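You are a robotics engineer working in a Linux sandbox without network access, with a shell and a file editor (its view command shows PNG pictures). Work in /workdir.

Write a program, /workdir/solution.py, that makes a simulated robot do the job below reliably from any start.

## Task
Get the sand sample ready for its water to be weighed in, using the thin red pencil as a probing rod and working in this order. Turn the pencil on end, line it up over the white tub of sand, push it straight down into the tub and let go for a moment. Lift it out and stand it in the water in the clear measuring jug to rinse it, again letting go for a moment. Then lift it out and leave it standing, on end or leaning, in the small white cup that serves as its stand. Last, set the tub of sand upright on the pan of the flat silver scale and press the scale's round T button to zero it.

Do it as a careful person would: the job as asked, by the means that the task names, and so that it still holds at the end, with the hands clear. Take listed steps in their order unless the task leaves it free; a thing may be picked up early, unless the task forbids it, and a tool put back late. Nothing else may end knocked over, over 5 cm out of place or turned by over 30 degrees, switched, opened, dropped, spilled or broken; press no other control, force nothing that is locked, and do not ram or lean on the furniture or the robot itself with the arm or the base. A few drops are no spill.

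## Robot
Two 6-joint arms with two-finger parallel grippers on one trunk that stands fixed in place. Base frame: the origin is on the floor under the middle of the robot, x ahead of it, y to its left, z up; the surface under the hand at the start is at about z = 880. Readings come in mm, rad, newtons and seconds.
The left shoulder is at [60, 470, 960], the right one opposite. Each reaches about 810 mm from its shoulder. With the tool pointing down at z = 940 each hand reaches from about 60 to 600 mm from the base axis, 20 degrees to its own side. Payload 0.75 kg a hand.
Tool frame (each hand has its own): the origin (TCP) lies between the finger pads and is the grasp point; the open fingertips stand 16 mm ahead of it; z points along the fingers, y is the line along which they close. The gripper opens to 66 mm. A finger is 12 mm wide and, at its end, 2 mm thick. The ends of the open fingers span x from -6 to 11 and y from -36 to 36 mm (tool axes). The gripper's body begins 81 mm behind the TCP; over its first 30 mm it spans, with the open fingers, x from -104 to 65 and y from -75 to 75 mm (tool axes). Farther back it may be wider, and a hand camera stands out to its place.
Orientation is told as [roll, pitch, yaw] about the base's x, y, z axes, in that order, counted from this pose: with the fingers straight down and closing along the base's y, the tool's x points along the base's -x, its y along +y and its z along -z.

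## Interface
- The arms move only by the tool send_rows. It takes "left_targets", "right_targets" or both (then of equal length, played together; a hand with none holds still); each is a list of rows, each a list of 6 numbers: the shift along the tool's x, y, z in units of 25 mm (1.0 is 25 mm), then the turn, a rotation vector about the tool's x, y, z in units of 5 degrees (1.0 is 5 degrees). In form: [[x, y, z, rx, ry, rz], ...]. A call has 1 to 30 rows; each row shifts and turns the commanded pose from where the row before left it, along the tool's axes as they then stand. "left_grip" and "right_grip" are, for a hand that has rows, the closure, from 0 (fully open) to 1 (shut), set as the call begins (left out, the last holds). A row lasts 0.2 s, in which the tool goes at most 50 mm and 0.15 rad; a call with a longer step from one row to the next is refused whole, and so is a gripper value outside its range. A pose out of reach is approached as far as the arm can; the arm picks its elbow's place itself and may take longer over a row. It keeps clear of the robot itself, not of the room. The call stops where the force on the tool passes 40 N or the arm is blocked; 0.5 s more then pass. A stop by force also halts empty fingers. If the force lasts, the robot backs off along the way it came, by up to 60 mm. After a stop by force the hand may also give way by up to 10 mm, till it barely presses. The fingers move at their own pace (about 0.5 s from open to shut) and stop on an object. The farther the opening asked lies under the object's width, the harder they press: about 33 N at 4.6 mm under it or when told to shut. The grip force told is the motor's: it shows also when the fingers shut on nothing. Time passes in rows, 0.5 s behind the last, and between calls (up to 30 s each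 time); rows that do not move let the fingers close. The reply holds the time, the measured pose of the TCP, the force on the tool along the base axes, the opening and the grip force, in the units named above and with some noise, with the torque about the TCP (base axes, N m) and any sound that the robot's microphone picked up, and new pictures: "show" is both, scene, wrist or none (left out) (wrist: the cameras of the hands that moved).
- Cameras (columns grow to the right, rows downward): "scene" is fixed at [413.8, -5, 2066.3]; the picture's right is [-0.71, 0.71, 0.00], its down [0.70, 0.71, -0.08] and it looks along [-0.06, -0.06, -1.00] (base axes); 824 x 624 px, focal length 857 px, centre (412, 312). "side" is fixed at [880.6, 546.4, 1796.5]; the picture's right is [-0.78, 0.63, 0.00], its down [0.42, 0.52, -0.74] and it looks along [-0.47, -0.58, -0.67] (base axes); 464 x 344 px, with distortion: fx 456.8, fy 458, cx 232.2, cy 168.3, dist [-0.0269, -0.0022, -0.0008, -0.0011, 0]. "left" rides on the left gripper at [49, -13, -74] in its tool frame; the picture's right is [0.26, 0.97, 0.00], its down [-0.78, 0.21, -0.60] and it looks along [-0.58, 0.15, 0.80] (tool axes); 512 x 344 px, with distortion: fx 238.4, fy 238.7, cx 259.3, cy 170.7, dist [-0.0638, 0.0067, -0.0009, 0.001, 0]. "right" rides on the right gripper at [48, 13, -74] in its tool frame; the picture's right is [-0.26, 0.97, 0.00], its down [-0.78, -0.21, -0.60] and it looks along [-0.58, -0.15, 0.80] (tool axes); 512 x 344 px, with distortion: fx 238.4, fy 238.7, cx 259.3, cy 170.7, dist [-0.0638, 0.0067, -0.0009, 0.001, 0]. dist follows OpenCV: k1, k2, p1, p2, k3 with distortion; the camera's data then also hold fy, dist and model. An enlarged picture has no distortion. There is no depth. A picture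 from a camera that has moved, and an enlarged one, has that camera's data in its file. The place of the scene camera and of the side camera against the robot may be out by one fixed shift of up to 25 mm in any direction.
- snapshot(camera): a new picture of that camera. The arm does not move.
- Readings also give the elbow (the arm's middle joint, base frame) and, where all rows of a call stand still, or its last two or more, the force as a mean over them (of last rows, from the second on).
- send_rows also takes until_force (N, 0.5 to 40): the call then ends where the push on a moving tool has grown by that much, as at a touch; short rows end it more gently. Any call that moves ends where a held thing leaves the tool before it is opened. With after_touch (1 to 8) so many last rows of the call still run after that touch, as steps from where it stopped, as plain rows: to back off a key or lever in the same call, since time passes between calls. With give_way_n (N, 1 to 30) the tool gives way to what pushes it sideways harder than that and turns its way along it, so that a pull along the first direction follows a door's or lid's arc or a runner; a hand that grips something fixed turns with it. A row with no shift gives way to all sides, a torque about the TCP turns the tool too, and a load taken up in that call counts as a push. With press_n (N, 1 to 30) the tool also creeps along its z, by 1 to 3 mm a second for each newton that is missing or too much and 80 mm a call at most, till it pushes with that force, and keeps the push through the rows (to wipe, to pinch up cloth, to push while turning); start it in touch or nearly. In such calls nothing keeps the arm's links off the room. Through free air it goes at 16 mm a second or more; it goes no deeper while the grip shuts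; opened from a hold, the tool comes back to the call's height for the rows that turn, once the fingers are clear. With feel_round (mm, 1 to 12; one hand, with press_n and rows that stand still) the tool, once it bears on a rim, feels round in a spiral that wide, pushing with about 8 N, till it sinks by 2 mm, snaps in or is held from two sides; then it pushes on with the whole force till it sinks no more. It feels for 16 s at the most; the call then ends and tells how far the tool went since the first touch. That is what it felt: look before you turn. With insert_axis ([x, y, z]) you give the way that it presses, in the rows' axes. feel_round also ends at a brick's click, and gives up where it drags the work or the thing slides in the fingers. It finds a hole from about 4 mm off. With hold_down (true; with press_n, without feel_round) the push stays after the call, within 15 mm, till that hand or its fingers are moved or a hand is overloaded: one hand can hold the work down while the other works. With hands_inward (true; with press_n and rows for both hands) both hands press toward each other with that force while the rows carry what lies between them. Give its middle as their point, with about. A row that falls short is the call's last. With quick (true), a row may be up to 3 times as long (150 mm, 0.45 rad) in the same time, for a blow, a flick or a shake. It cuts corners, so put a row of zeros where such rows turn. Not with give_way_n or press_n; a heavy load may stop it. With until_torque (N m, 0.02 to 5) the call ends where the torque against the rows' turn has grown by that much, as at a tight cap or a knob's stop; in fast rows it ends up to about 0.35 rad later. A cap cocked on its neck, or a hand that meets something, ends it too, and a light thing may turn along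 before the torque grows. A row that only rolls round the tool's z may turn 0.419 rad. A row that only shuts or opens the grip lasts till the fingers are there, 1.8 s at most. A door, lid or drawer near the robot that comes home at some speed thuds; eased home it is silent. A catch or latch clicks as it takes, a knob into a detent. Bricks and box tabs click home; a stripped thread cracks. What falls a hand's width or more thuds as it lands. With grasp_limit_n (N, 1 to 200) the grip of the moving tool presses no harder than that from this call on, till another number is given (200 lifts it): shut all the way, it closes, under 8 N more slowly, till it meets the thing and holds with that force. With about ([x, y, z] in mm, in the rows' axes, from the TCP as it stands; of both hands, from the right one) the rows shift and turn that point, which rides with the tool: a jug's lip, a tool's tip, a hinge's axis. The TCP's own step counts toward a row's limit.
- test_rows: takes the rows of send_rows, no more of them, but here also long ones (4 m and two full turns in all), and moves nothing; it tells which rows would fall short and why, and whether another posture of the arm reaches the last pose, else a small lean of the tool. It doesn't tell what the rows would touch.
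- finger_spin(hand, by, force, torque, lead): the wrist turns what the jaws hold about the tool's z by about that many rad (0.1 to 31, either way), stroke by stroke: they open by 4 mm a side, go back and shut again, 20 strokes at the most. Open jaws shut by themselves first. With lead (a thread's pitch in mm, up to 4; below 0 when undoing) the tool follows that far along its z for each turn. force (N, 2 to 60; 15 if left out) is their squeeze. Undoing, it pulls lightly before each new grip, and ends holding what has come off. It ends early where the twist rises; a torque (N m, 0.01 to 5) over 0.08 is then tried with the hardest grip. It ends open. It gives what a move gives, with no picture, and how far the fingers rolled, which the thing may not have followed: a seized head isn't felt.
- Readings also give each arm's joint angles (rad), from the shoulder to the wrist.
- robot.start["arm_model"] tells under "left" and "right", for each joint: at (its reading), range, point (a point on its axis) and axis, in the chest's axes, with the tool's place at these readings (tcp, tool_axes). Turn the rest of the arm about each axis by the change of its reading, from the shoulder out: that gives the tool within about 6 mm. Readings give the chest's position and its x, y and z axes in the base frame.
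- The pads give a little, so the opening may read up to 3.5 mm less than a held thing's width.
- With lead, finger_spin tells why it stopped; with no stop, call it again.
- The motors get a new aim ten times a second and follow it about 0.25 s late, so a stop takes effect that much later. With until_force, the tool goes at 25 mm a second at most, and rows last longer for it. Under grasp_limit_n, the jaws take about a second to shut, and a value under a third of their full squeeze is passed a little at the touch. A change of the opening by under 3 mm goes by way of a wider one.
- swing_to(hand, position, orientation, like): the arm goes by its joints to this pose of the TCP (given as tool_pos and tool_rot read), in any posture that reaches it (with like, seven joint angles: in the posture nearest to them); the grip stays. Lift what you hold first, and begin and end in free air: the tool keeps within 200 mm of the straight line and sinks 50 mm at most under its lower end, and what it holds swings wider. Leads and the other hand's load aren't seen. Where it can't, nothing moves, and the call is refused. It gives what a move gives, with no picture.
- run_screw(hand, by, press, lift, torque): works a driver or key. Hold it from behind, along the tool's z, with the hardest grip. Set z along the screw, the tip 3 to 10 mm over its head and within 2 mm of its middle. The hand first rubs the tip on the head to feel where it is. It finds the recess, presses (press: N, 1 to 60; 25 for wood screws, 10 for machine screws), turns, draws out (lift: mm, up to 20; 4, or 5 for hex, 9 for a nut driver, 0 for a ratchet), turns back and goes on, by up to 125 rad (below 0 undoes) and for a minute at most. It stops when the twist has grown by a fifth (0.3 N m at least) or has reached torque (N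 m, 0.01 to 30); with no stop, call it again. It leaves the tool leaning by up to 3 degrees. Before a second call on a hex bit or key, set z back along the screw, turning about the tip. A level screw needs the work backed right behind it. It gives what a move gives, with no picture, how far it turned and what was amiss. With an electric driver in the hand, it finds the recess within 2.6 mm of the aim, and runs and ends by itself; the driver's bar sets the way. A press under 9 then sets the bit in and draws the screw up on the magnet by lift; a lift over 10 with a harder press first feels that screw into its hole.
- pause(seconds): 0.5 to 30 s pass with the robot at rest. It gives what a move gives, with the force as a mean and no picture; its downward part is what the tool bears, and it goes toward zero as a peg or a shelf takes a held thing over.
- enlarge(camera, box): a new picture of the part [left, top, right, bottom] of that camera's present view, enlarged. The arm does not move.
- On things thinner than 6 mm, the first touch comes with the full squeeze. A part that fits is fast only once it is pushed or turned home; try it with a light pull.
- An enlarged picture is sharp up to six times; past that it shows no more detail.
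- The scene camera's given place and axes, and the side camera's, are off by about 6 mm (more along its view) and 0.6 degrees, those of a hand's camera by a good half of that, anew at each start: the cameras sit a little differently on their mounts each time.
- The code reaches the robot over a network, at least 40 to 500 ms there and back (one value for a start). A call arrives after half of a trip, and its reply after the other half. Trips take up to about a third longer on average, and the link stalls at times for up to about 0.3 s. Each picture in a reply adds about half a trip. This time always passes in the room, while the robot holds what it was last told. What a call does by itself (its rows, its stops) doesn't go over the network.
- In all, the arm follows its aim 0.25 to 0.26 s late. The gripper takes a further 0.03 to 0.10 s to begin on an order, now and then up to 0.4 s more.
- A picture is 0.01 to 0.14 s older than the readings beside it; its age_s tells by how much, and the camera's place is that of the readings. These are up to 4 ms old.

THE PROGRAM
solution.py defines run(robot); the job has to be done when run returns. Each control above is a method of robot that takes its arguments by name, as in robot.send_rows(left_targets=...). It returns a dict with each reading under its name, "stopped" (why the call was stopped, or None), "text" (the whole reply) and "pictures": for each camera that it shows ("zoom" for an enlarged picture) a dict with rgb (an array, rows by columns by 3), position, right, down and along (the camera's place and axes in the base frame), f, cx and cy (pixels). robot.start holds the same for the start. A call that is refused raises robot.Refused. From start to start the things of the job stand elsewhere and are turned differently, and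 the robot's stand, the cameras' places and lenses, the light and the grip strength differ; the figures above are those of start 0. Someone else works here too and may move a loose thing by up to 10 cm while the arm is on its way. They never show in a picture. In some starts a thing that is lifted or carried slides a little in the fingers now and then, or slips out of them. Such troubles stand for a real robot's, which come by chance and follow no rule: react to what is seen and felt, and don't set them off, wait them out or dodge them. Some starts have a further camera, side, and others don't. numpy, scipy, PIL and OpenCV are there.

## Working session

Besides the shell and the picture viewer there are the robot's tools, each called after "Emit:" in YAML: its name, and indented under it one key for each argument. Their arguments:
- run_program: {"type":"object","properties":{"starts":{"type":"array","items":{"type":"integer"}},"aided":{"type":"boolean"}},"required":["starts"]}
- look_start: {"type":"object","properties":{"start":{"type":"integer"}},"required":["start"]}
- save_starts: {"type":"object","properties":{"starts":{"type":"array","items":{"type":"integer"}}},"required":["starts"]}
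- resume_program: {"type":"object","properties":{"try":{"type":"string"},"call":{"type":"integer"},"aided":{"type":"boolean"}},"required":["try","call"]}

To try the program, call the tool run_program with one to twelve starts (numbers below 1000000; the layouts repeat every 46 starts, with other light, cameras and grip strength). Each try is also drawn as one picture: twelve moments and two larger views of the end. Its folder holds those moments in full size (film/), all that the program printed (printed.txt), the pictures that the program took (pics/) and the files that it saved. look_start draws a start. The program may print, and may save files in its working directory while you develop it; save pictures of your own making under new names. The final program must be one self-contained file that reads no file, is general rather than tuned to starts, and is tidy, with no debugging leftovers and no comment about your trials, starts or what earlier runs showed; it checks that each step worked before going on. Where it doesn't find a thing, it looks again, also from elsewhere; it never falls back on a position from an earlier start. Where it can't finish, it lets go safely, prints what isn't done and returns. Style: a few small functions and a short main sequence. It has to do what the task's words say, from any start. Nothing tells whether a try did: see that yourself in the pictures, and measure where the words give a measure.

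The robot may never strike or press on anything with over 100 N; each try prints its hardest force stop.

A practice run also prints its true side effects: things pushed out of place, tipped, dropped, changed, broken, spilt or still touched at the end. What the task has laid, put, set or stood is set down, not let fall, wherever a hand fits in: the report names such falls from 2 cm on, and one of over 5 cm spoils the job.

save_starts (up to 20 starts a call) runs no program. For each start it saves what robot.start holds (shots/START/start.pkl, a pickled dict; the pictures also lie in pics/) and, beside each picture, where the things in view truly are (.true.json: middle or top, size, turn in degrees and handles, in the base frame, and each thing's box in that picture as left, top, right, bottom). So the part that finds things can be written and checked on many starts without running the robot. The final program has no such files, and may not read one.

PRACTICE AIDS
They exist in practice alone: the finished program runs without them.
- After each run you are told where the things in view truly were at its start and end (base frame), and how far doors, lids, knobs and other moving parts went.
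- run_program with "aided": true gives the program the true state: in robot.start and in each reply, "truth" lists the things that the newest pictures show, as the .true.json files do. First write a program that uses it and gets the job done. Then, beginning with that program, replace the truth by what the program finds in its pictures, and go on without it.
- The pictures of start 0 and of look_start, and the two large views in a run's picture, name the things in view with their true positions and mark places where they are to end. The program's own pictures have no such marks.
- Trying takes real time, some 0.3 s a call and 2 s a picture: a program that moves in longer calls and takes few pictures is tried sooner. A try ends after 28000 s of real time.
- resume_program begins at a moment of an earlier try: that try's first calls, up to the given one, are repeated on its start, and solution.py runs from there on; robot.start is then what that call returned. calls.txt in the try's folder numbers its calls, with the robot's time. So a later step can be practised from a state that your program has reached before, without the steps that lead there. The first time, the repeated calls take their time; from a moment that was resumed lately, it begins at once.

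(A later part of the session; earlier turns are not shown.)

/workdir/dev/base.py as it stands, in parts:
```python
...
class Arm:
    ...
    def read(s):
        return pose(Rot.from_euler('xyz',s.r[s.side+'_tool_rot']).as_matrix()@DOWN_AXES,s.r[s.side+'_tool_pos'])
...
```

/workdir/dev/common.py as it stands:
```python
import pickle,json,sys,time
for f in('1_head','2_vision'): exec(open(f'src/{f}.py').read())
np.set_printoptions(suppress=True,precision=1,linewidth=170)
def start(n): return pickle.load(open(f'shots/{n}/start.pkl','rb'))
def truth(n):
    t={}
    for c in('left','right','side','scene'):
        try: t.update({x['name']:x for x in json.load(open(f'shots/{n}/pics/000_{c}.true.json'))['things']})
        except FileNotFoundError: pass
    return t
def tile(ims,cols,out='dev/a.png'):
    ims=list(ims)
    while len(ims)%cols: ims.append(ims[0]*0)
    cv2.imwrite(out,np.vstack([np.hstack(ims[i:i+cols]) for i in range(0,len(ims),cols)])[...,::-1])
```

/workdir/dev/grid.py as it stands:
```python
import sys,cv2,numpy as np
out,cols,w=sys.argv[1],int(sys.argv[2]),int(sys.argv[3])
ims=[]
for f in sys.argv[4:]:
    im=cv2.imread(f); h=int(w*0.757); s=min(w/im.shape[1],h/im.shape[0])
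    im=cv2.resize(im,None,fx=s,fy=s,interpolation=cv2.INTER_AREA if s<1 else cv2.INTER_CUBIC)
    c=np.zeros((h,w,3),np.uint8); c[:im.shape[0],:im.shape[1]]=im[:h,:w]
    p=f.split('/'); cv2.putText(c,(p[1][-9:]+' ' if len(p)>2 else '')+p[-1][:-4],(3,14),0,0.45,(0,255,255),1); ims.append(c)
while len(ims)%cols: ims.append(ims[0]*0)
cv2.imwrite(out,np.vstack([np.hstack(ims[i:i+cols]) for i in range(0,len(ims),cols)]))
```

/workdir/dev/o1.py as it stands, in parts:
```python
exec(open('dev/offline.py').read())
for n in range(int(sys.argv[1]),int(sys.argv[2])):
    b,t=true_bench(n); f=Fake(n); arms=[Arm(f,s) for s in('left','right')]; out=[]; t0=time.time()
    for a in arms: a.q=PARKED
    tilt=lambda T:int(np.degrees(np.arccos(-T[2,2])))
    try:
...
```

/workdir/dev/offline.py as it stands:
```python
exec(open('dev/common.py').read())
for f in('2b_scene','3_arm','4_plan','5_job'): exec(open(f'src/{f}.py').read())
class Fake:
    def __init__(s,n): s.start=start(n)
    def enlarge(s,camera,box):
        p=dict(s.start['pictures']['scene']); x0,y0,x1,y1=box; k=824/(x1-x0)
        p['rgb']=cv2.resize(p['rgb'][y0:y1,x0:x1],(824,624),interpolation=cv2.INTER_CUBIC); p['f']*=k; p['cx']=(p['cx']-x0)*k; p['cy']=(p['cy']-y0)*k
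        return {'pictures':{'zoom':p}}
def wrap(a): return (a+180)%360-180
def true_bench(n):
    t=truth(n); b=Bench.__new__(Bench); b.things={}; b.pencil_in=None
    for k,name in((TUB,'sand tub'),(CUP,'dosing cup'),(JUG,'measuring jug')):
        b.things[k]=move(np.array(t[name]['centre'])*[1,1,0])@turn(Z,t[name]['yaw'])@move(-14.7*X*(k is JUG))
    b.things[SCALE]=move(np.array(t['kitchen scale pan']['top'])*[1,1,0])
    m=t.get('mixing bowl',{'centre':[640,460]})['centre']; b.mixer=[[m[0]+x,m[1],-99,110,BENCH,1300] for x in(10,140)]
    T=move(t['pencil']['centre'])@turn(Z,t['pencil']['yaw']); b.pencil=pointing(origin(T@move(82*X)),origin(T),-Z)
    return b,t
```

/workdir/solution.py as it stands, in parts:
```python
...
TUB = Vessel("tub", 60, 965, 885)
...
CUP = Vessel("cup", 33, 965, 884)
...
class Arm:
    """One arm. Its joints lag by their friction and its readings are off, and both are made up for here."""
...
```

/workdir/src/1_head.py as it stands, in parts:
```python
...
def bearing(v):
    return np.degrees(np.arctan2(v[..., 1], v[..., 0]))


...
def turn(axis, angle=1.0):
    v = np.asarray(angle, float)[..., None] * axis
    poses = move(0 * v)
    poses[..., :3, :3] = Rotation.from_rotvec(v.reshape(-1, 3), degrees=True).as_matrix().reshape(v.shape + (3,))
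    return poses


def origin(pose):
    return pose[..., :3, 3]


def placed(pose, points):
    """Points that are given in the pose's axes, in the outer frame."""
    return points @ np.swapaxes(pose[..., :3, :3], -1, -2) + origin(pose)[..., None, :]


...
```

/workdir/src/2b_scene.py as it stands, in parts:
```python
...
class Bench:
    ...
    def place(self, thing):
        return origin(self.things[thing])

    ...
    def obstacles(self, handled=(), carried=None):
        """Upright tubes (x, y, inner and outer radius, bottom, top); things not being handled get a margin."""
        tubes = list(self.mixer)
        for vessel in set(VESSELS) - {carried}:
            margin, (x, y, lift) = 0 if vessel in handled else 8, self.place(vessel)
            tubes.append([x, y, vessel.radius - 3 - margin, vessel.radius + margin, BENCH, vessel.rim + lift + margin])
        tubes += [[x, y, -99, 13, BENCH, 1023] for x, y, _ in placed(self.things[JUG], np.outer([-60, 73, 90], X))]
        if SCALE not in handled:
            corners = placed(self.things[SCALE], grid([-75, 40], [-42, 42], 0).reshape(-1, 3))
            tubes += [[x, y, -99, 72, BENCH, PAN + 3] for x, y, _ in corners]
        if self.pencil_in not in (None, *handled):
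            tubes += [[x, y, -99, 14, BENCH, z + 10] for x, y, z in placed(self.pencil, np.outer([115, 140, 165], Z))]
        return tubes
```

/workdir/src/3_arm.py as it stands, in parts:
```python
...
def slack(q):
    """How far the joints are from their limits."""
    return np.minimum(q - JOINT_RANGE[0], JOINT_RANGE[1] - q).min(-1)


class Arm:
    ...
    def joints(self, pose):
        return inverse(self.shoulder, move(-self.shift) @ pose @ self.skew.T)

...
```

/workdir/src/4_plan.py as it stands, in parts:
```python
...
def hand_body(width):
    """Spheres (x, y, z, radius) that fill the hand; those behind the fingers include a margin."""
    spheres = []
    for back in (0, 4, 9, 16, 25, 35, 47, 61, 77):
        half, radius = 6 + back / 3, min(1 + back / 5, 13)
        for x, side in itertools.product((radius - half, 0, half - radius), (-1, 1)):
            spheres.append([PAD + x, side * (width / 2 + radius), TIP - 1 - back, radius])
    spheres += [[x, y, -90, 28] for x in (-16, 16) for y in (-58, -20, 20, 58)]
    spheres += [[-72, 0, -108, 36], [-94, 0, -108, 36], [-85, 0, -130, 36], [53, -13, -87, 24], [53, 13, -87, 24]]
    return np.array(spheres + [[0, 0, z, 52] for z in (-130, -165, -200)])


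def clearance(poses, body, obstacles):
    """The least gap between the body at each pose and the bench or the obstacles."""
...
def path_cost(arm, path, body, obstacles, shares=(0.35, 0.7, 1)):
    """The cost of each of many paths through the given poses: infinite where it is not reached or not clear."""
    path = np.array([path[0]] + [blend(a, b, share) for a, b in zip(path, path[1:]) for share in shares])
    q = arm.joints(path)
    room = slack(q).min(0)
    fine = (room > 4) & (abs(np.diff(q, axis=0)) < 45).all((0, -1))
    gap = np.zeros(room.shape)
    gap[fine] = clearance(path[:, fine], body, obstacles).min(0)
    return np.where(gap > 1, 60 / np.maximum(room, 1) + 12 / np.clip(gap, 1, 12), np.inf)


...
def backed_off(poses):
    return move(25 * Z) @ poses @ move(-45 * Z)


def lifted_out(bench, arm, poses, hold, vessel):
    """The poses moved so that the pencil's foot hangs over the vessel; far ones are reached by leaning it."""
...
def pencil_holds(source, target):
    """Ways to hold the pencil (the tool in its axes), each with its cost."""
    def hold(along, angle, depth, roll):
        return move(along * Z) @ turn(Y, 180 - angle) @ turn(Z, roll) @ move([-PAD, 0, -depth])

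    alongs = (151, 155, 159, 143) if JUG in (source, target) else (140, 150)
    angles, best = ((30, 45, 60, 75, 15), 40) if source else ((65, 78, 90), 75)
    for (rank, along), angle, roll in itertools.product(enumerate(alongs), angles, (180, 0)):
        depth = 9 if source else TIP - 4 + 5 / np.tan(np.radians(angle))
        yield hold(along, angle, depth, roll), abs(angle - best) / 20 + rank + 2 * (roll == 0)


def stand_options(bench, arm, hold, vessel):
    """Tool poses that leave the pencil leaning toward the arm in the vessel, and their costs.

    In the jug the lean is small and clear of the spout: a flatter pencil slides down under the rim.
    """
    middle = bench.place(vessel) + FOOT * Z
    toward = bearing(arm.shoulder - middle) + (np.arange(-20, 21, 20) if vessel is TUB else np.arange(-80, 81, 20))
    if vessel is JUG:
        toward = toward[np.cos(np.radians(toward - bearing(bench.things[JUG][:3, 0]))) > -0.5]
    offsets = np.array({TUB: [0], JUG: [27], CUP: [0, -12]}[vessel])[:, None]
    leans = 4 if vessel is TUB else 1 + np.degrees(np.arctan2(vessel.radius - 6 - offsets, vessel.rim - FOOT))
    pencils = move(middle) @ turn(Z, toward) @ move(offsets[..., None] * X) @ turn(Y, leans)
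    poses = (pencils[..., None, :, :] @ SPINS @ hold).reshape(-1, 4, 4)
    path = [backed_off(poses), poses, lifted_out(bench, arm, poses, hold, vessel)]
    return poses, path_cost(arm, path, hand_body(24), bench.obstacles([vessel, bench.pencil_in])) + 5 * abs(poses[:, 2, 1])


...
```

View /workdir/dev/a.png

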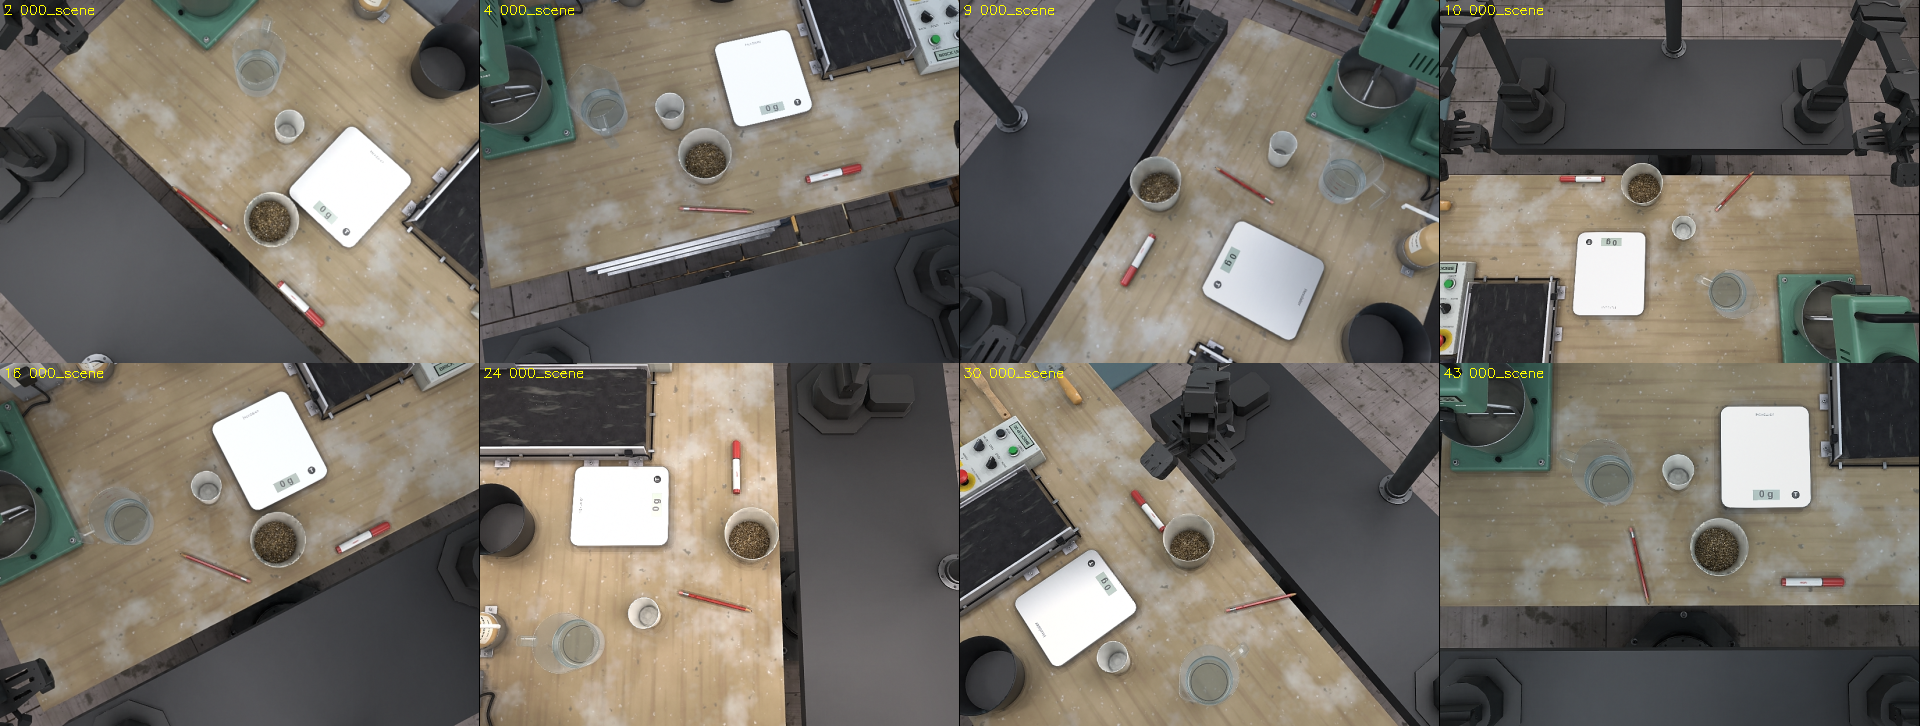

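View /workdir/start0/pics/000_scene.png

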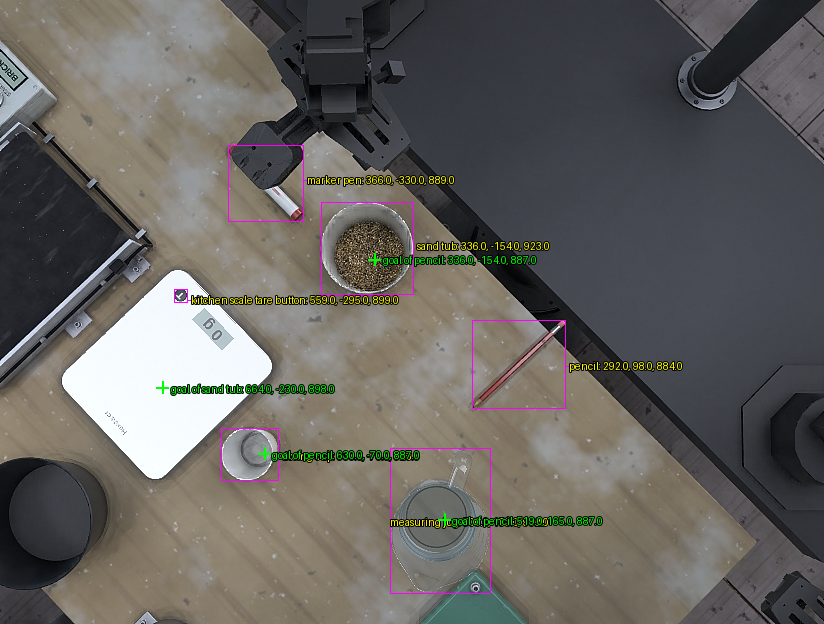

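```bash
cd /workdir && cat > dev/o2.py <<'EOF'
exec(open('dev/offline.py').read())
for n in map(int,sys.argv[1:]):
    b,t=true_bench(n); f=Fake(n); arms=[Arm(f,s) for s in('left','right')]
    print(n,'foot',origin(b.pencil),'end',placed(b.pencil,np.array([[0,0,168]]))[0],'tub',b.place(TUB),'cup',b.place(CUP))
    for arm in arms:
      for hold,cost in pencil_holds(None,TUB):
        holds=turn(Z,[bearing(-b.pencil[2,:2])])@hold; picks=b.pencil@holds
        path=np.array([backed_off(picks),picks,lifted_out(b,arm,picks,holds,None)])
        st=stand_options(b,arm,hold,TUB)[1].min()
        print('  ',arm.side[0],'al',int(np.degrees(np.arccos(-hold[2,2]))),'u' if hold[2,0]>0 else 'd',int(hold[2,3]),'slack',slack(arm.joints(path))[:,0],'gap',clearance(path,hand_body(34),b.obstacles())[:,0],'stand %.1f'%st, arm.joints(picks)[0])
EOF
python3 dev/o2.py 2 4 43
```

```text
2 foot [232.4 168.6 884. ] end [250.    1.5 884. ] tub [330. -50.   0.] cup [514.  67.   0.]
   l al 65 u 144 slack [-20.    7.1 -20. ] gap [ -4.2 -30.8  42. ] stand 2.5 [ -69.6  -29.6   35.3    6.4  108.5 -164.9]
   l al 65 d 149 slack [-20.   12.8 -20. ] gap [ -4.2 -28.4  42. ] stand 2.5 [-69.7 -28.1  32.8   6.3 109.4  15.1]
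   l al 78 u 140 slack [7.7 7.2 8.5] gap [  7.1 -23.7  41.8] stand 2.5 [ -68.3  -42.    55.4    3.2   88.1 -164.8]
   l al 78 d 145 slack [19.5 30.9 11.8] gap [  7.1 -18.8  41.8] stand 2.5 [-68.5 -40.9  53.6   3.2  88.8  15.1]
   l al 90 u 137 slack [9.1 9.1 9.1] gap [ 19.4 -11.5  41.4] stand 2.4 [ -66.9  -50.8   70.1   -0.    70.7 -162.9]
   l al 90 d 142 slack [40.1 39.9 30.8] gap [ 19.4 -12.7  41.4] stand 2.7 [-67.1 -49.9  68.6   0.   71.3  16.9]
   l al 65 u 154 slack [-20.    7.2 -20. ] gap [ -8.6 -29.7  36.3] stand 2.5 [ -69.9  -26.2   28.8    6.4  111.6 -164.8]
   l al 65 d 159 slack [-20.    5.7 -20. ] gap [ -8.6 -28.4  36.3] stand 2.5 [-70.  -24.4  25.7   6.4 112.9  15.2]
   l al 78 u 150 slack [7.6 7.  8.4] gap [  1.4 -23.7  36. ] stand 2.4 [ -68.6  -39.8   51.5    3.2   89.9 -165. ]
   l al 78 d 155 slack [14.1 28.6  5.5] gap [  1.4 -18.9  36. ] stand 2.4 [-68.8 -38.6  49.6   3.1  90.6  14.9]
   l al 90 u 147 slack [8.8 8.8 8.8] gap [ 12.3 -13.   35.7] stand 2.4 [ -67.2  -49.    67.    -0.    72.  -163.2]
   l al 90 d 152 slack [36.8 38.1 27.6] gap [ 12.3 -13.   35.7] stand 2.6 [-67.4 -48.1  65.5   0.   72.6  16.6]
   r al 65 u 144 slack [46.4 37.3 43.5] gap [ -4.2 -30.8  42. ] stand 2.4 [ 64.4 -53.4  77.9  18.1  45.3 -42.1]
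   r al 65 d 149 slack [32.7 34.8 27.8] gap [ -4.2 -28.4  42. ] stand 2.4 [ 64.1 -53.9  79.2  18.5  44.6 137.2]
   r al 78 u 140 slack [38.5 36.8 26.1] gap [  7.1 -23.7  41.8] stand 2.3 [ 67.3 -46.8  64.    6.5  62.5 -31.2]
   r al 78 d 145 slack [22.9 23.6 21.2] gap [  7.1 -18.8  41.8] stand 2.5 [ 67.  -47.6  65.5   6.6  61.7 148.4]
   r al 90 u 137 slack [17.  28.2  2.3] gap [ 19.4 -11.5  41.4] stand 2.5 [ 69.6 -38.3  48.2  -0.   80.1 -26.4]
   r al 90 d 142 slack [18.7 18.7  5.9] gap [ 19.4 -12.7  41.4] stand 2.8 [ 69.3 -39.4  50.2   0.   79.2 153.3]
   r al 65 u 154 slack [45.8 36.6 46.1] gap [ -8.6 -29.7  36.3] stand 2.4 [ 63.8 -54.9  80.3  18.7  44.6 -43.3]
   r al 65 d 159 slack [33.8 35.9 28.7] gap [ -8.6 -28.4  36.3] stand 2.4 [ 63.4 -55.3  81.6  19.1  43.9 135.9]
   r al 78 u 150 slack [41.5 38.6 29.7] gap [  1.4 -23.7  36. ] stand 2.2 [ 66.7 -48.6  66.9   6.7  61.3 -32. ]
   r al 78 d 155 slack [23.7 24.4 22. ] gap [  1.4 -18.9  36. ] stand 2.5 [ 66.4 -49.3  68.4   6.8  60.6 147.6]
   r al 90 u 147 slack [21.7 30.4  9.1] gap [ 12.3 -13.   35.7] stand 2.5 [ 69.1 -40.4  52.1  -0.   78.4 -26.9]
   r al 90 d 152 slack [19.2 19.2 12. ] gap [ 12.3 -13.   35.7] stand 2.8 [ 68.8 -41.5  53.9   0.   77.6 152.8]
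4 foot [308.  -65.4 884. ] end [357.1  95.2 884. ] tub [449.  10.   0.] cup [578.  62.   0.]
   l al 65 u 144 slack [50.9 45.  46.3] gap [ 27.8 -10.1  41.5] stand 2.5 [-45.1 -55.   80.5 -27.   55.2  75.7]
   l al 65 d 149 slack [51.2 45.1 47.3] gap [27.8 -9.7 41.5] stand 2.6 [ -44.6  -55.1   81.3  -27.2   54.9 -103.5]
   l al 78 u 140 slack [46.1 41.8 36.1] gap [ 21.6 -10.4  40.9] stand 2.6 [-50.1 -51.8  72.3 -11.2  63.2  61.4]
   l al 78 d 145 slack [46.8 42.2 37.2] gap [ 21.6 -11.4  40.9] stand 2.5 [ -49.6  -52.2   73.3  -11.3   62.8 -118. ]
   l al 90 u 137 slack [34.8 37.  25.3] gap [ 17.  -13.   39.5] stand 2.5 [-54.5 -47.   63.6   0.   73.4  52.5]
   l al 90 d 142 slack [36.  37.6 26.6] gap [ 17.  -13.   39.5] stand 2.7 [ -54.   -47.6   64.7    0.    72.9 -127. ]
   l al 65 u 154 slack [51.7 45.7 47.7] gap [32.9 -5.3 44.2] stand 2.6 [-44.  -55.7  81.8 -27.3  55.2  77.1]
   l al 65 d 159 slack [51.9 45.9 48.7] gap [32.9 -3.8 44.2] stand 2.6 [ -43.4  -55.9   82.5  -27.5   55.  -102.1]
   l al 78 u 150 slack [47.4 42.7 38. ] gap [ 25.2 -10.4  42.8] stand 2.5 [-49.1 -52.7  74.  -11.4  62.8  62.6]
   l al 78 d 155 slack [47.9 43.1 39. ] gap [ 25.2 -11.1  42.8] stand 2.5 [ -48.6  -53.1   74.9  -11.5   62.4 -116.8]
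   l al 90 u 147 slack [37.1 38.2 27.9] gap [ 19.1 -13.   41.5] stand 2.5 [-53.5 -48.2  65.7   0.   72.5  53.5]
   l al 90 d 152 slack [38.1 38.8 29.1] gap [ 19.1 -13.   41.5] stand 2.7 [ -53.1  -48.8   66.7    0.    72.1 -126.1]
   r al 65 u 144 slack [-20. -20. -20.] gap [ 27.8 -10.1  41.5] stand 2.7 [ 63.2  -9.8   0.   -5.  124.4 168.3]
   r al 65 d 149 slack [-20. -20. -20.] gap [27.8 -9.7 41.5] stand 2.8 [ 63.3  -9.6   0.   -5.  124.2 -11.6]
   r al 78 u 140 slack [-20. -20. -20.] gap [ 21.6 -10.4  40.9] stand 2.6 [ 62.5 -11.7   0.   -2.4 113.5 168.8]
   r al 78 d 145 slack [-20. -20. -20.] gap [ 21.6 -11.4  40.9] stand 2.6 [ 62.6 -11.5   0.   -2.3 113.3 -11.1]
   r al 90 u 137 slack [-20. -20. -20.] gap [ 17.  -13.   39.5] stand 2.6 [ 61.7 -12.8   0.    0.  102.8 168.7]
   r al 90 d 142 slack [-20. -20. -20.] gap [ 17.  -13.   39.5] stand 2.8 [ 61.8 -12.7   0.    0.  102.7 -11.2]
   r al 65 u 154 slack [-20. -20. -20.] gap [32.9 -5.3 44.2] stand 2.8 [ 63.3  -9.7   0.   -4.9 124.3 168.5]
   r al 65 d 159 slack [-20. -20. -20.] gap [32.9 -3.8 44.2] stand 2.9 [ 63.4  -9.5   0.   -4.9 124.1 -11.4]
   r al 78 u 150 slack [-20. -20. -20.] gap [ 25.2 -10.4  42.8] stand 2.6 [ 62.7 -11.5   0.   -2.3 113.3 169. ]
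   r al 78 d 155 slack [-20. -20. -20.] gap [ 25.2 -11.1  42.8] stand 2.6 [ 62.7 -11.3   0.   -2.3 113.1 -10.9]
   r al 90 u 147 slack [-20. -20. -20.] gap [ 19.1 -13.   41.5] stand 2.5 [ 61.9 -12.6   0.    0.  102.6 168.9]
   r al 90 d 152 slack [-20. -20. -20.] gap [ 19.1 -13.   41.5] stand 2.8 [ 62.  -12.5   0.    0.  102.5 -11. ]
43 foot [289.1  81.6 884. ] end [452.8 119.3 884. ] tub [403. -70.   0.] cup [564.  14.   0.]
   l al 65 u 144 slack [-20.   15.6 -20. ] gap [-20.6 -41.3  19.3] stand 2.9 [-36.7 -29.7  35.6 -19.1 100.3 129.6]
   l al 65 d 149 slack [-20.  14. -20.] gap [-22.7 -45.7  14.7] stand 2.9 [-36.3 -28.7  34.  -19.1 100.9 -50.3]
   l al 78 u 140 slack [15.1 28.3  4.1] gap [-14.7 -26.8  36.3] stand 2.8 [-40.5 -38.3  48.8  -9.6  86.7 127.7]
   l al 78 d 145 slack [13.5 27.5  2.1] gap [ -7.4 -29.6  36.6] stand 2.8 [-40.1 -37.5  47.6  -9.6  87.2 -52. ]
   l al 90 u 137 slack [29.4 34.2 19. ] gap [ 3.9 -6.8 47.7] stand 2.7 [-44.5 -44.2  58.8   0.   75.4 122.5]
   l al 90 d 142 slack [28.3 33.6 17.6] gap [  7.  -39.6  47.7] stand 2.8 [-44.1 -43.6  57.8   0.   75.9 -57.1]
   l al 65 u 154 slack [-20.   11.4 -20. ] gap [-21.7 -50.9  15.4] stand 2.9 [-35.9 -27.5  31.4 -19.  102.5 129.6]
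   l al 65 d 159 slack [-20.    9.6 -20. ] gap [-27.  -55.2  12.7] stand 2.9 [-35.6 -26.3  29.6 -19.  103.2 -50.2]
   l al 78 u 150 slack [11.3 26.1 -1.4] gap [-14.7 -30.3  28.5] stand 2.8 [-39.6 -36.8  46.1  -9.5  88.1 128.3]
   l al 78 d 155 slack [ 9.5 24.8 -4.3] gap [ -7.4 -24.9  28.5] stand 2.7 [-39.2 -36.   44.8  -9.5  88.6 -51.4]
   l al 90 u 147 slack [27.1 33.  16.2] gap [ -0.8 -16.8  38.1] stand 2.7 [-43.6 -43.   56.7   0.   76.3 123.4]
   l al 90 d 152 slack [25.9 32.4 14.6] gap [  7.  -42.1  38.1] stand 2.7 [-43.1 -42.4  55.6   0.   76.8 -56.1]
   r al 65 u 144 slack [-20. -20. -20.] gap [-20.6 -41.3  19.3] stand 2.3 [  53.1   -9.1    0.    17.9  117.6 -134.1]
   r al 65 d 149 slack [-20. -20. -20.] gap [-22.7 -45.7  14.7] stand 2.3 [ 52.9  -8.9   0.   17.8 117.4  45.6]
   r al 78 u 140 slack [-20. -20. -20.] gap [-14.7 -26.8  36.3] stand 2.3 [  55.5  -10.6    0.     8.6  109.3 -135.3]
   r al 78 d 145 slack [-20. -20. -20.] gap [ -7.4 -29.6  36.6] stand 2.5 [ 55.3 -10.5   0.    8.5 109.2  44.5]
   r al 90 u 137 slack [-20. -20. -20.] gap [ 3.9 -6.8 47.7] stand 2.4 [  58.   -11.3    0.    -0.   101.3 -135. ]
   r al 90 d 142 slack [-20. -20. -20.] gap [  7.  -39.6  47.7] stand 2.7 [ 57.8 -11.3   0.    0.  101.3  44.8]
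   r al 65 u 154 slack [-20. -20. -20.] gap [-21.7 -50.9  15.4] stand 2.4 [  52.6   -9.     0.    17.7  117.6 -134.7]
   r al 65 d 159 slack [-20. -20. -20.] gap [-27.  -55.2  12.7] stand 2.4 [ 52.4  -8.8   0.   17.6 117.5  45. ]
   r al 78 u 150 slack [-20. -20. -20.] gap [-14.7 -30.3  28.5] stand 2.3 [  55.   -10.5    0.     8.5  109.3 -135.8]
   r al 78 d 155 slack [-20. -20. -20.] gap [ -7.4 -24.9  28.5] stand 2.4 [ 54.7 -10.4   0.    8.4 109.2  43.9]
   r al 90 u 147 slack [-20. -20. -20.] gap [ -0.8 -16.8  38.1] stand 2.3 [  57.5  -11.2    0.    -0.   101.2 -135.5]
   r al 90 d 152 slack [-20. -20. -20.] gap [  7.  -42.1  38.1] stand 2.7 [ 57.2 -11.2   0.    0.  101.2  44.2]
```

```bash
cd /workdir && python3 - <<'EOF'
import re
p=open('src/4_plan.py').read()
p=p.replace('''    spheres += [[x, y, -90, 28] for x in (-16, 16) for y in (-58, -20, 20, 58)]
    spheres += [[-72, 0, -108, 36], [-94, 0, -108, 36], [-85, 0, -130, 36], [53, -13, -87, 24], [53, 13, -87, 24]]
''','''    spheres += [[x, y, -96, 20] for x in (-16, 16) for y in range(-60, 61, 24)]
    spheres += [[-72, 0, -110, 32], [-92, 0, -110, 32], [-85, 0, -130, 32], [53, -13, -89, 19], [53, 13, -89, 19]]
''')
p=p.replace("12 / np.clip(gap, 1, 12), np.inf)","25 / np.clip(gap, 1, 20), np.inf)")
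p=p.replace("else (140, 150)","else (140, 150, 128, 116)")
p=p.replace('''    toward = bearing(arm.shoulder - middle) + (np.arange(-20, 21, 20) if vessel is TUB else np.arange(-80, 81, 20))
''','''    toward = bearing(RINSING_SIDE - middle) + (np.arange(-20, 21, 20) if vessel is TUB else np.arange(-80, 81, 20))
''')
p=p.replace('''SPINS = ''','''RINSING_SIDE = np.array([60, 470, 0])
SPINS = ''',1)
open('src/4_plan.py','w').write(p)
p=open('src/2b_scene.py').read()
p=p.replace("0 if vessel in handled else 8","0 if vessel in handled else 4")
open('src/2b_scene.py','w').write(p)
p=open('dev/o1.py').read()
p=p.replace("np.arccos(-T[2,2])","np.arccos(np.clip(-T[2,2],-1,1))").replace("for n in range(int(sys.argv[1]),int(sys.argv[2])):","for n in eval(sys.argv[1]):")
open('dev/o1.py','w').write(p)
EOF
(python3 dev/o1.py "range(0,23)" > /tmp/a.txt &  python3 dev/o1.py "range(23,46)" > /tmp/b.txt; wait); cat /tmp/a.txt /tmp/b.txt
```

```text
0 l al78u s141 t11>81 c3.1 | l al45u s151 t78>48 c5.1 | l al45u s151 t48>72 c4.2 | r t45u side0 turn0 | r t9 2s
1 l al78u s141 t11>81 c3.0 | l al45u s151 t77>44 c5.4 | l al45u s151 t46>65 c2.8 | r t45u side0 turn20 | r t20 1s
2 l al90d s140 t0>93 c2.9 | l al45u s151 t77>46 c5.2 | l al45u s151 t48>65 c2.5 | r t21u side0 turn0 | r t9 2s
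3 l al78u s141 t11>81 c2.6 | l al45u s151 t77>44 c5.3 | l al45u s151 t44>64 c3.5 | r t35u side0 turn0 | r t9 2s
4 l al65u s143 t24>68 c2.8 | l al45u s151 t77>46 c5.4 | l al45u s151 t46>64 c3.5 | r t45u side0 turn0 | r t9 1s
5 l al78u s141 t11>81 c3.0 | l al45u s151 t77>48 c5.3 | l al45u s151 t48>65 c2.5 | r t35u side0 turn0 | r t9 2s
6 l al78u s141 t11>81 c2.9 | l al45u s151 t77>42 c5.1 | l al45u s151 t42>72 c3.6 | r t55u side0 turn10 | r t29 1s
7 l al78u s141 t11>81 c2.6 | l al45u s151 t77>48 c5.4 | l al29u s151 t35>49 c3.3 | r t55u side0 turn10 | r t20 1s
8 l al78u s141 t11>81 c2.6 | l al45u s151 t77>50 c5.6 | l al45u s151 t50>65 c2.4 | r t35u side0 turn0 | r t9 2s
9 !! there is no clear way to take the pencil to the tub 0s
10 l al90d s140 t0>93 c3.1 | l al45u s151 t77>50 c5.8 | l al45u s151 t50>65 c2.5 | r t35u side0 turn0 | r t9 2s
11 l al78u s141 t11>81 c2.7 | l al45u s151 t77>40 c5.5 | l al45u s151 t40>65 c2.6 | r t35u side0 turn0 | r t9 1s
12 r al78u s141 t11>74 c2.4 | l al45u s151 t78>50 c6.2 | l al45u s151 t50>65 c2.6 | r t45u side0 turn10 | r t20 1s
13 l al78u s141 t11>81 c2.9 | l al45u s151 t77>40 c5.5 | l al45u s151 t51>65 c2.8 | r t45u side0 turn10 | r t20 1s
14 l al78u s141 t11>81 c3.1 | l al45u s151 t77>46 c5.4 | l al45u s151 t46>64 c3.6 | r t35u side0 turn0 | r t9 1s
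15 l al78u s141 t11>81 c2.5 | l al45u s151 t77>44 c5.1 | l al29u s151 t32>32 c2.7 | r t35u side-60 turn0 | r t9 2s
16 l al90u s140 t0>93 c2.8 | l al45u s151 t63>44 c5.1 | l al29u s151 t30>50 c2.6 | r t35u side0 turn0 | r t9 2s
17 l al78u s141 t11>81 c2.7 | l al45u s151 t77>44 c5.2 | l al45u s151 t46>38 c2.5 | r t35u side0 turn0 | r t9 2s
18 l al78u s141 t11>81 c3.0 | l al45u s151 t77>46 c5.4 | l al45u s151 t46>65 c2.5 | r t45u side0 turn0 | r t9 1s
19 l al78u s141 t11>81 c2.6 | l al45u s151 t77>46 c5.4 | l al45u s151 t46>31 c2.4 | r t55u side0 turn10 | r t29 1s
20 l al90u s140 t0>92 c3.1 | l al45u s151 t77>44 c5.1 | l al45u s151 t44>65 c2.5 | r t35u side0 turn0 | r t9 2s
21 l al90d s128 t0>93 c3.2 | l al45u s159 t77>56 c5.3 | l al60u s159 t72>79 c3.1 | r t35u side0 turn10 | r t9 2s
22 l al78u s141 t11>81 c3.0 | l al45u s155 t77>50 c6.2 | l al60u s159 t71>79 c3.1 | r t55u side0 turn10 | r t20 1s
23 l al78u s141 t11>81 c2.5 | l al45u s151 t78>42 c5.4 | l al30u s151 t30>50 c2.6 | r t55u side0 turn0 | r t30 1s
24 !! there is no clear way to take the pencil to the tub 0s
25 l al90d s140 t0>93 c3.1 | l al45u s151 t77>48 c5.4 | l al45u s151 t48>65 c2.7 | r t35u side0 turn0 | r t9 2s
26 l al78u s141 t11>81 c3.0 | l al45u s151 t77>50 c5.8 | l al45u s151 t50>65 c2.5 | r t45u side0 turn10 | r t20 1s
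27 l al78u s141 t11>81 c2.8 | l al45u s151 t77>46 c5.4 | l al45u s151 t46>64 c3.1 | r t35u side0 turn0 | r t9 1s
28 l al78u s141 t11>81 c2.7 | l al45u s151 t78>48 c6.0 | l al45u s151 t48>65 c2.4 | r t55u side0 turn10 | r t30 1s
29 l al78u s141 t11>81 c3.0 | l al45u s151 t77>51 c5.4 | l al45u s151 t51>65 c3.0 | r t45u side0 turn0 | r t9 1s
30 l al90d s116 t0>94 c5.0 | l al45u s151 t78>48 c5.3 | r al75u s155 t73>93 c4.1 | r t45u side0 turn0 | r t9 2s
31 l al78d s141 t11>81 c2.7 | l al45u s151 t77>46 c5.4 | l al29u s151 t34>50 c2.5 | r t35u side0 turn0 | r t9 2s
32 l al78u s141 t11>81 c2.8 | l al45u s151 t77>48 c5.1 | l al45u s151 t48>65 c2.6 | r t35u side0 turn0 | r t9 2s
33 l al90u s140 t0>92 c3.3 | l al45u s151 t77>48 c5.1 | l al45u s151 t46>64 c3.7 | r t35u side0 turn10 | r t9 2s
34 l al90u s140 t0>92 c3.1 | l al45u s151 t77>46 c5.6 | l al45u s151 t46>65 c2.5 | r t35u side0 turn0 | r t9 2s
35 l al78u s141 t11>81 c3.0 | l al45u s151 t77>50 c5.5 | l al45u s151 t50>64 c3.8 | r t35u side0 turn0 | r t9 2s
36 l al78u s141 t11>81 c2.6 | l al45u s151 t77>44 c5.1 | l al29u s151 t32>50 c2.7 | r t35u side0 turn0 | r t9 2s
37 l al78u s141 t11>81 c2.7 | l al45u s151 t77>48 c5.2 | l al45u s151 t48>45 c3.2 | r t35u side0 turn0 | r t9 1s
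38 l al78u s141 t11>81 c5.4 | l al60u s159 t90>71 c4.9 | l al60u s159 t71>79 c3.4 | r t45u side0 turn20 | r t20 1s
39 l al78u s141 t11>81 c3.0 | l al45u s151 t77>46 c5.5 | l al45u s151 t46>65 c3.2 | r t35u side0 turn0 | r t9 2s
40 l al78u s141 t11>81 c2.8 | l al45u s151 t77>51 c5.1 | l al45u s151 t51>64 c3.1 | r t55u side0 turn10 | r t30 1s
41 l al78u s141 t11>81 c3.0 | l al45u s151 t77>42 c5.6 | l al45u s151 t42>65 c2.4 | !! there is no clear way to carry the tub to the scale 1s
42 l al78u s141 t11>81 c2.8 | l al45u s151 t77>44 c5.2 | l al45u s151 t44>65 c2.6 | r t35u side0 turn0 | r t9 2s
43 l al90u s128 t0>91 c4.7 | l al45u s151 t77>48 c5.3 | l al45u s151 t53>64 c3.2 | r t35u side0 turn0 | r t9 1s
44 l al78u s141 t11>81 c2.9 | l al45u s151 t77>44 c5.1 | l al45u s151 t44>72 c3.0 | r t45u side0 turn10 | r t20 2s
45 l al78u s141 t11>81 c2.6 | l al45u s151 t78>48 c6.4 | l al45u s151 t48>65 c2.6 | r t35u side-60 turn0 | r t9 1s
```

```bash
cd /workdir && python3 dev/o2.py 9 24 30 | grep -v '^   r' | grep -v 'al 65' ; python3 dev/grid.py dev/a.png 2 700 shots/41/pics/000_scene.png shots/38/pics/000_scene.png
```

```text
9 foot [386.6 118.  884. ] end [553.4  97.5 884. ] tub [287.  -8.   0.] cup [513. 219.   0.]
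   l al 78 u 140 slack [-20. -20. -20.] gap [42.9  6.1 70.7] stand 2.5 [-36.4 -12.    0.   -6.3 112.4 148.7]
   l al 78 d 145 slack [-20. -20. -20.] gap [39.2  6.1 70.7] stand 2.7 [-36.2 -11.9   0.   -6.3 112.3 -31.1]
   l al 90 u 137 slack [-20. -20. -20.] gap [49.7  6.  69.7] stand 2.7 [-38.5 -13.1   0.    0.  103.1 148.5]
   l al 90 d 142 slack [-20. -20. -20.] gap [49.7  6.  69.7] stand 3.0 [-38.3 -13.    0.    0.  103.  -31.3]
   l al 78 u 150 slack [-20. -20. -20.] gap [36.4  6.1 73. ] stand 2.5 [-36.  -11.9   0.   -6.3 112.3 149.2]
   l al 78 d 155 slack [-20. -20. -20.] gap [32.9  6.1 73. ] stand 2.7 [-35.8 -11.7   0.   -6.2 112.2 -30.6]
   l al 90 u 147 slack [-20. -20. -20.] gap [51.7  6.  72.1] stand 2.6 [-38.  -12.9   0.    0.  102.9 149. ]
   l al 90 d 152 slack [-20. -20. -20.] gap [51.7  6.  72.1] stand 2.9 [-37.8 -12.8   0.    0.  102.8 -30.8]
   l al 78 u 128 slack [-20. -20. -20.] gap [51.1  6.1 69. ] stand 2.5 [-37.  -12.2   0.   -6.5 112.5 148.1]
   l al 78 d 133 slack [-20. -20. -20.] gap [46.2  6.1 69. ] stand 2.7 [-36.7 -12.1   0.   -6.4 112.4 -31.6]
   l al 90 u 125 slack [-20.   -1.4 -20. ] gap [48.4  6.  68. ] stand 4.0 [-39.2 -22.5  18.6   0.   93.9 147.8]
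   l al 90 d 130 slack [-20.   -7.2 -20. ] gap [48.4  6.  68. ] stand 3.0 [-38.9 -19.6  12.8   0.   96.7 -31.9]
   l al 78 u 116 slack [-20. -20. -20.] gap [49.2  6.1 67.9] stand 2.6 [-37.5 -12.4   0.   -6.6 112.7 147.5]
   l al 78 d 121 slack [-20. -20. -20.] gap [48.5  6.1 67.9] stand 2.8 [-37.3 -12.3   0.   -6.5 112.5 -32.3]
   l al 90 u 113 slack [-20.    7.8 -20. ] gap [48.3  6.  67.6] stand 10.3 [-39.8 -27.3  27.8   0.   89.5 147.2]
   l al 90 d 118 slack [-20.    4.4 -20. ] gap [48.3  6.  67.6] stand 4.5 [-39.5 -25.5  24.4   0.   91.1 -32.5]
24 foot [305.8  96.2 884. ] end [468.1  52.7 884. ] tub [303. -67.   0.] cup [536. 107.   0.]
   l al 78 u 140 slack [-20. -20. -20.] gap [28.   2.1 62. ] stand 2.7 [-44.9 -12.7   0.   -6.5 113.  148.1]
   l al 78 d 145 slack [-20. -20. -20.] gap [28. -0. 62.] stand 2.7 [-44.7 -12.6   0.   -6.4 112.9 -31.7]
   l al 90 u 137 slack [  1.9  17.2 -20. ] gap [41.2  6.  61.7] stand 2.8 [-47.2 -32.3  37.2   0.   85.1 147.8]
   l al 90 d 142 slack [ -2.5  14.7 -20. ] gap [41.2  6.  61.7] stand 2.9 [-47.  -31.   34.7   0.   86.2 -32. ]
   l al 78 u 150 slack [-20. -20. -20.] gap [21.6  0.8 55.3] stand 2.7 [-44.5 -12.6   0.   -6.4 112.9 148.6]
   l al 78 d 155 slack [-20. -20. -20.] gap [21.6 -0.2 55.3] stand 2.7 [-44.2 -12.4   0.   -6.3 112.8 -31.2]
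   l al 90 u 147 slack [ -8.4  12.  -20. ] gap [33.6  6.  55. ] stand 2.7 [-46.7 -29.5  32.    0.   87.5 148.3]
   l al 90 d 152 slack [-20.   9. -20.] gap [33.6  6.  55. ] stand 2.9 [-46.4 -28.   29.    0.   88.9 -31.4]
   l al 78 u 128 slack [-20.   -4.9 -20. ] gap [35.6  5.4 70.4] stand 2.8 [-45.5 -20.4  15.1  -6.3 105.6 148.3]
   l al 78 d 133 slack [-20.  -12.2 -20. ] gap [35.6  4.5 70.4] stand 2.8 [-45.3 -16.6   7.8  -6.4 109.1 -31.8]
   l al 90 u 125 slack [  9.9  22.7 -13.6] gap [50.8  6.  70.5] stand 4.3 [-47.9 -35.3  42.7   0.   82.6 147.1]
   l al 90 d 130 slack [  6.9  20.5 -20. ] gap [50.8  6.  70.5] stand 3.0 [-47.6 -34.1  40.5   0.   83.6 -32.6]
   l al 78 u 116 slack [-20.    5.8 -20. ] gap [44.3  6.1 79.1] stand 2.8 [-46.1 -26.   25.8  -6.3 100.4 148.3]
   l al 78 d 121 slack [-20.    2.3 -20. ] gap [44.3  6.1 79.1] stand 2.8 [-45.9 -24.   22.3  -6.3 102.  -31.6]
   l al 90 u 113 slack [16.1 25.6  0.9] gap [60.5  6.  80. ] stand 13.7 [-48.6 -37.9  47.5   0.   80.4 146.4]
   l al 90 d 118 slack [13.7 25.5 -3.5] gap [60.5  6.  80. ] stand 4.5 [-48.3 -36.8  45.5   0.   81.3 -33.3]
30 foot [216.5  59.  884. ] end [371.2  -6.6 884. ] tub [ 346. -183.    0.] cup [639. -62.   0.]
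   l al 78 u 140 slack [-20.    0.3 -20. ] gap [32.3  6.1 63.8] stand 4.0 [-56.1 -23.1  20.3  -6.7 102.8 146. ]
   l al 78 d 145 slack [-20.   -4.2 -20. ] gap [29.5  6.1 63.8] stand 4.2 [-55.8 -20.7  15.8  -6.7 104.9 -34. ]
   l al 90 u 137 slack [12.  24.3 -7. ] gap [36.7  6.  65.5] stand 3.8 [-58.6 -36.1  44.3   0.   81.8 144.4]
   l al 90 d 142 slack [  9.3  22.3 -17.1] gap [36.1  6.  65.5] stand 3.7 [-58.3 -35.   42.3   0.   82.8 -35.3]
   l al 78 u 150 slack [-20.  -12.4 -20. ] gap [28.   6.1 63.9] stand 4.2 [-55.5 -16.6   7.6  -6.8 109.1 145.8]
   l al 78 d 155 slack [-20. -20. -20.] gap [25.5  6.1 63.9] stand 4.2 [-55.3 -12.7   0.   -6.9 112.7 -34.4]
   l al 90 u 147 slack [  6.3  20.1 -20. ] gap [35.9  6.  64.5] stand 3.7 [-58.  -33.9  40.1   0.   83.7 145. ]
   l al 90 d 152 slack [  2.9  17.9 -20. ] gap [35.9  6.  64.5] stand 3.7 [-57.7 -32.7  37.9   0.   84.8 -34.7]
   l al 78 u 128 slack [-20.   9. -20.] gap [32.7  6.1 64.6] stand 3.8 [-56.7 -27.6  29.   -6.7  98.6 145.8]
   l al 78 d 133 slack [-20.   6. -20.] gap [32.8  6.1 64.6] stand 3.9 [-56.5 -26.   26.   -6.7  99.9 -34. ]
   l al 90 u 125 slack [17.8 28.4  3.4] gap [39.5  6.  68.1] stand 5.7 [-59.4 -38.6  48.8   0.   79.8 143.6]
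   l al 90 d 130 slack [15.5 27.  -0.2] gap [38.1  6.  68.1] stand 3.6 [-59.1 -37.6  47.    0.   80.6 -36.1]
   l al 78 u 116 slack [-11.3  15.6 -20. ] gap [32.3  6.1 66.9] stand 3.7 [-57.4 -31.1  35.6  -6.8  95.4 145.5]
   l al 78 d 121 slack [-20.   13.2 -20. ] gap [31.5  6.1 66.9] stand 3.8 [-57.1 -29.7  33.2  -6.7  96.5 -34.3]
   l al 90 u 113 slack [22.7 29.2 10.5] gap [43.9  6.  71.9] stand inf [-60.2 -40.9  52.9   0.   78.  142.8]
   l al 90 d 118 slack [20.7 30.   7.8] gap [41.9  6.  71.9] stand 5.0 [-59.8 -40.   51.2   0.   78.7 -36.8]
```

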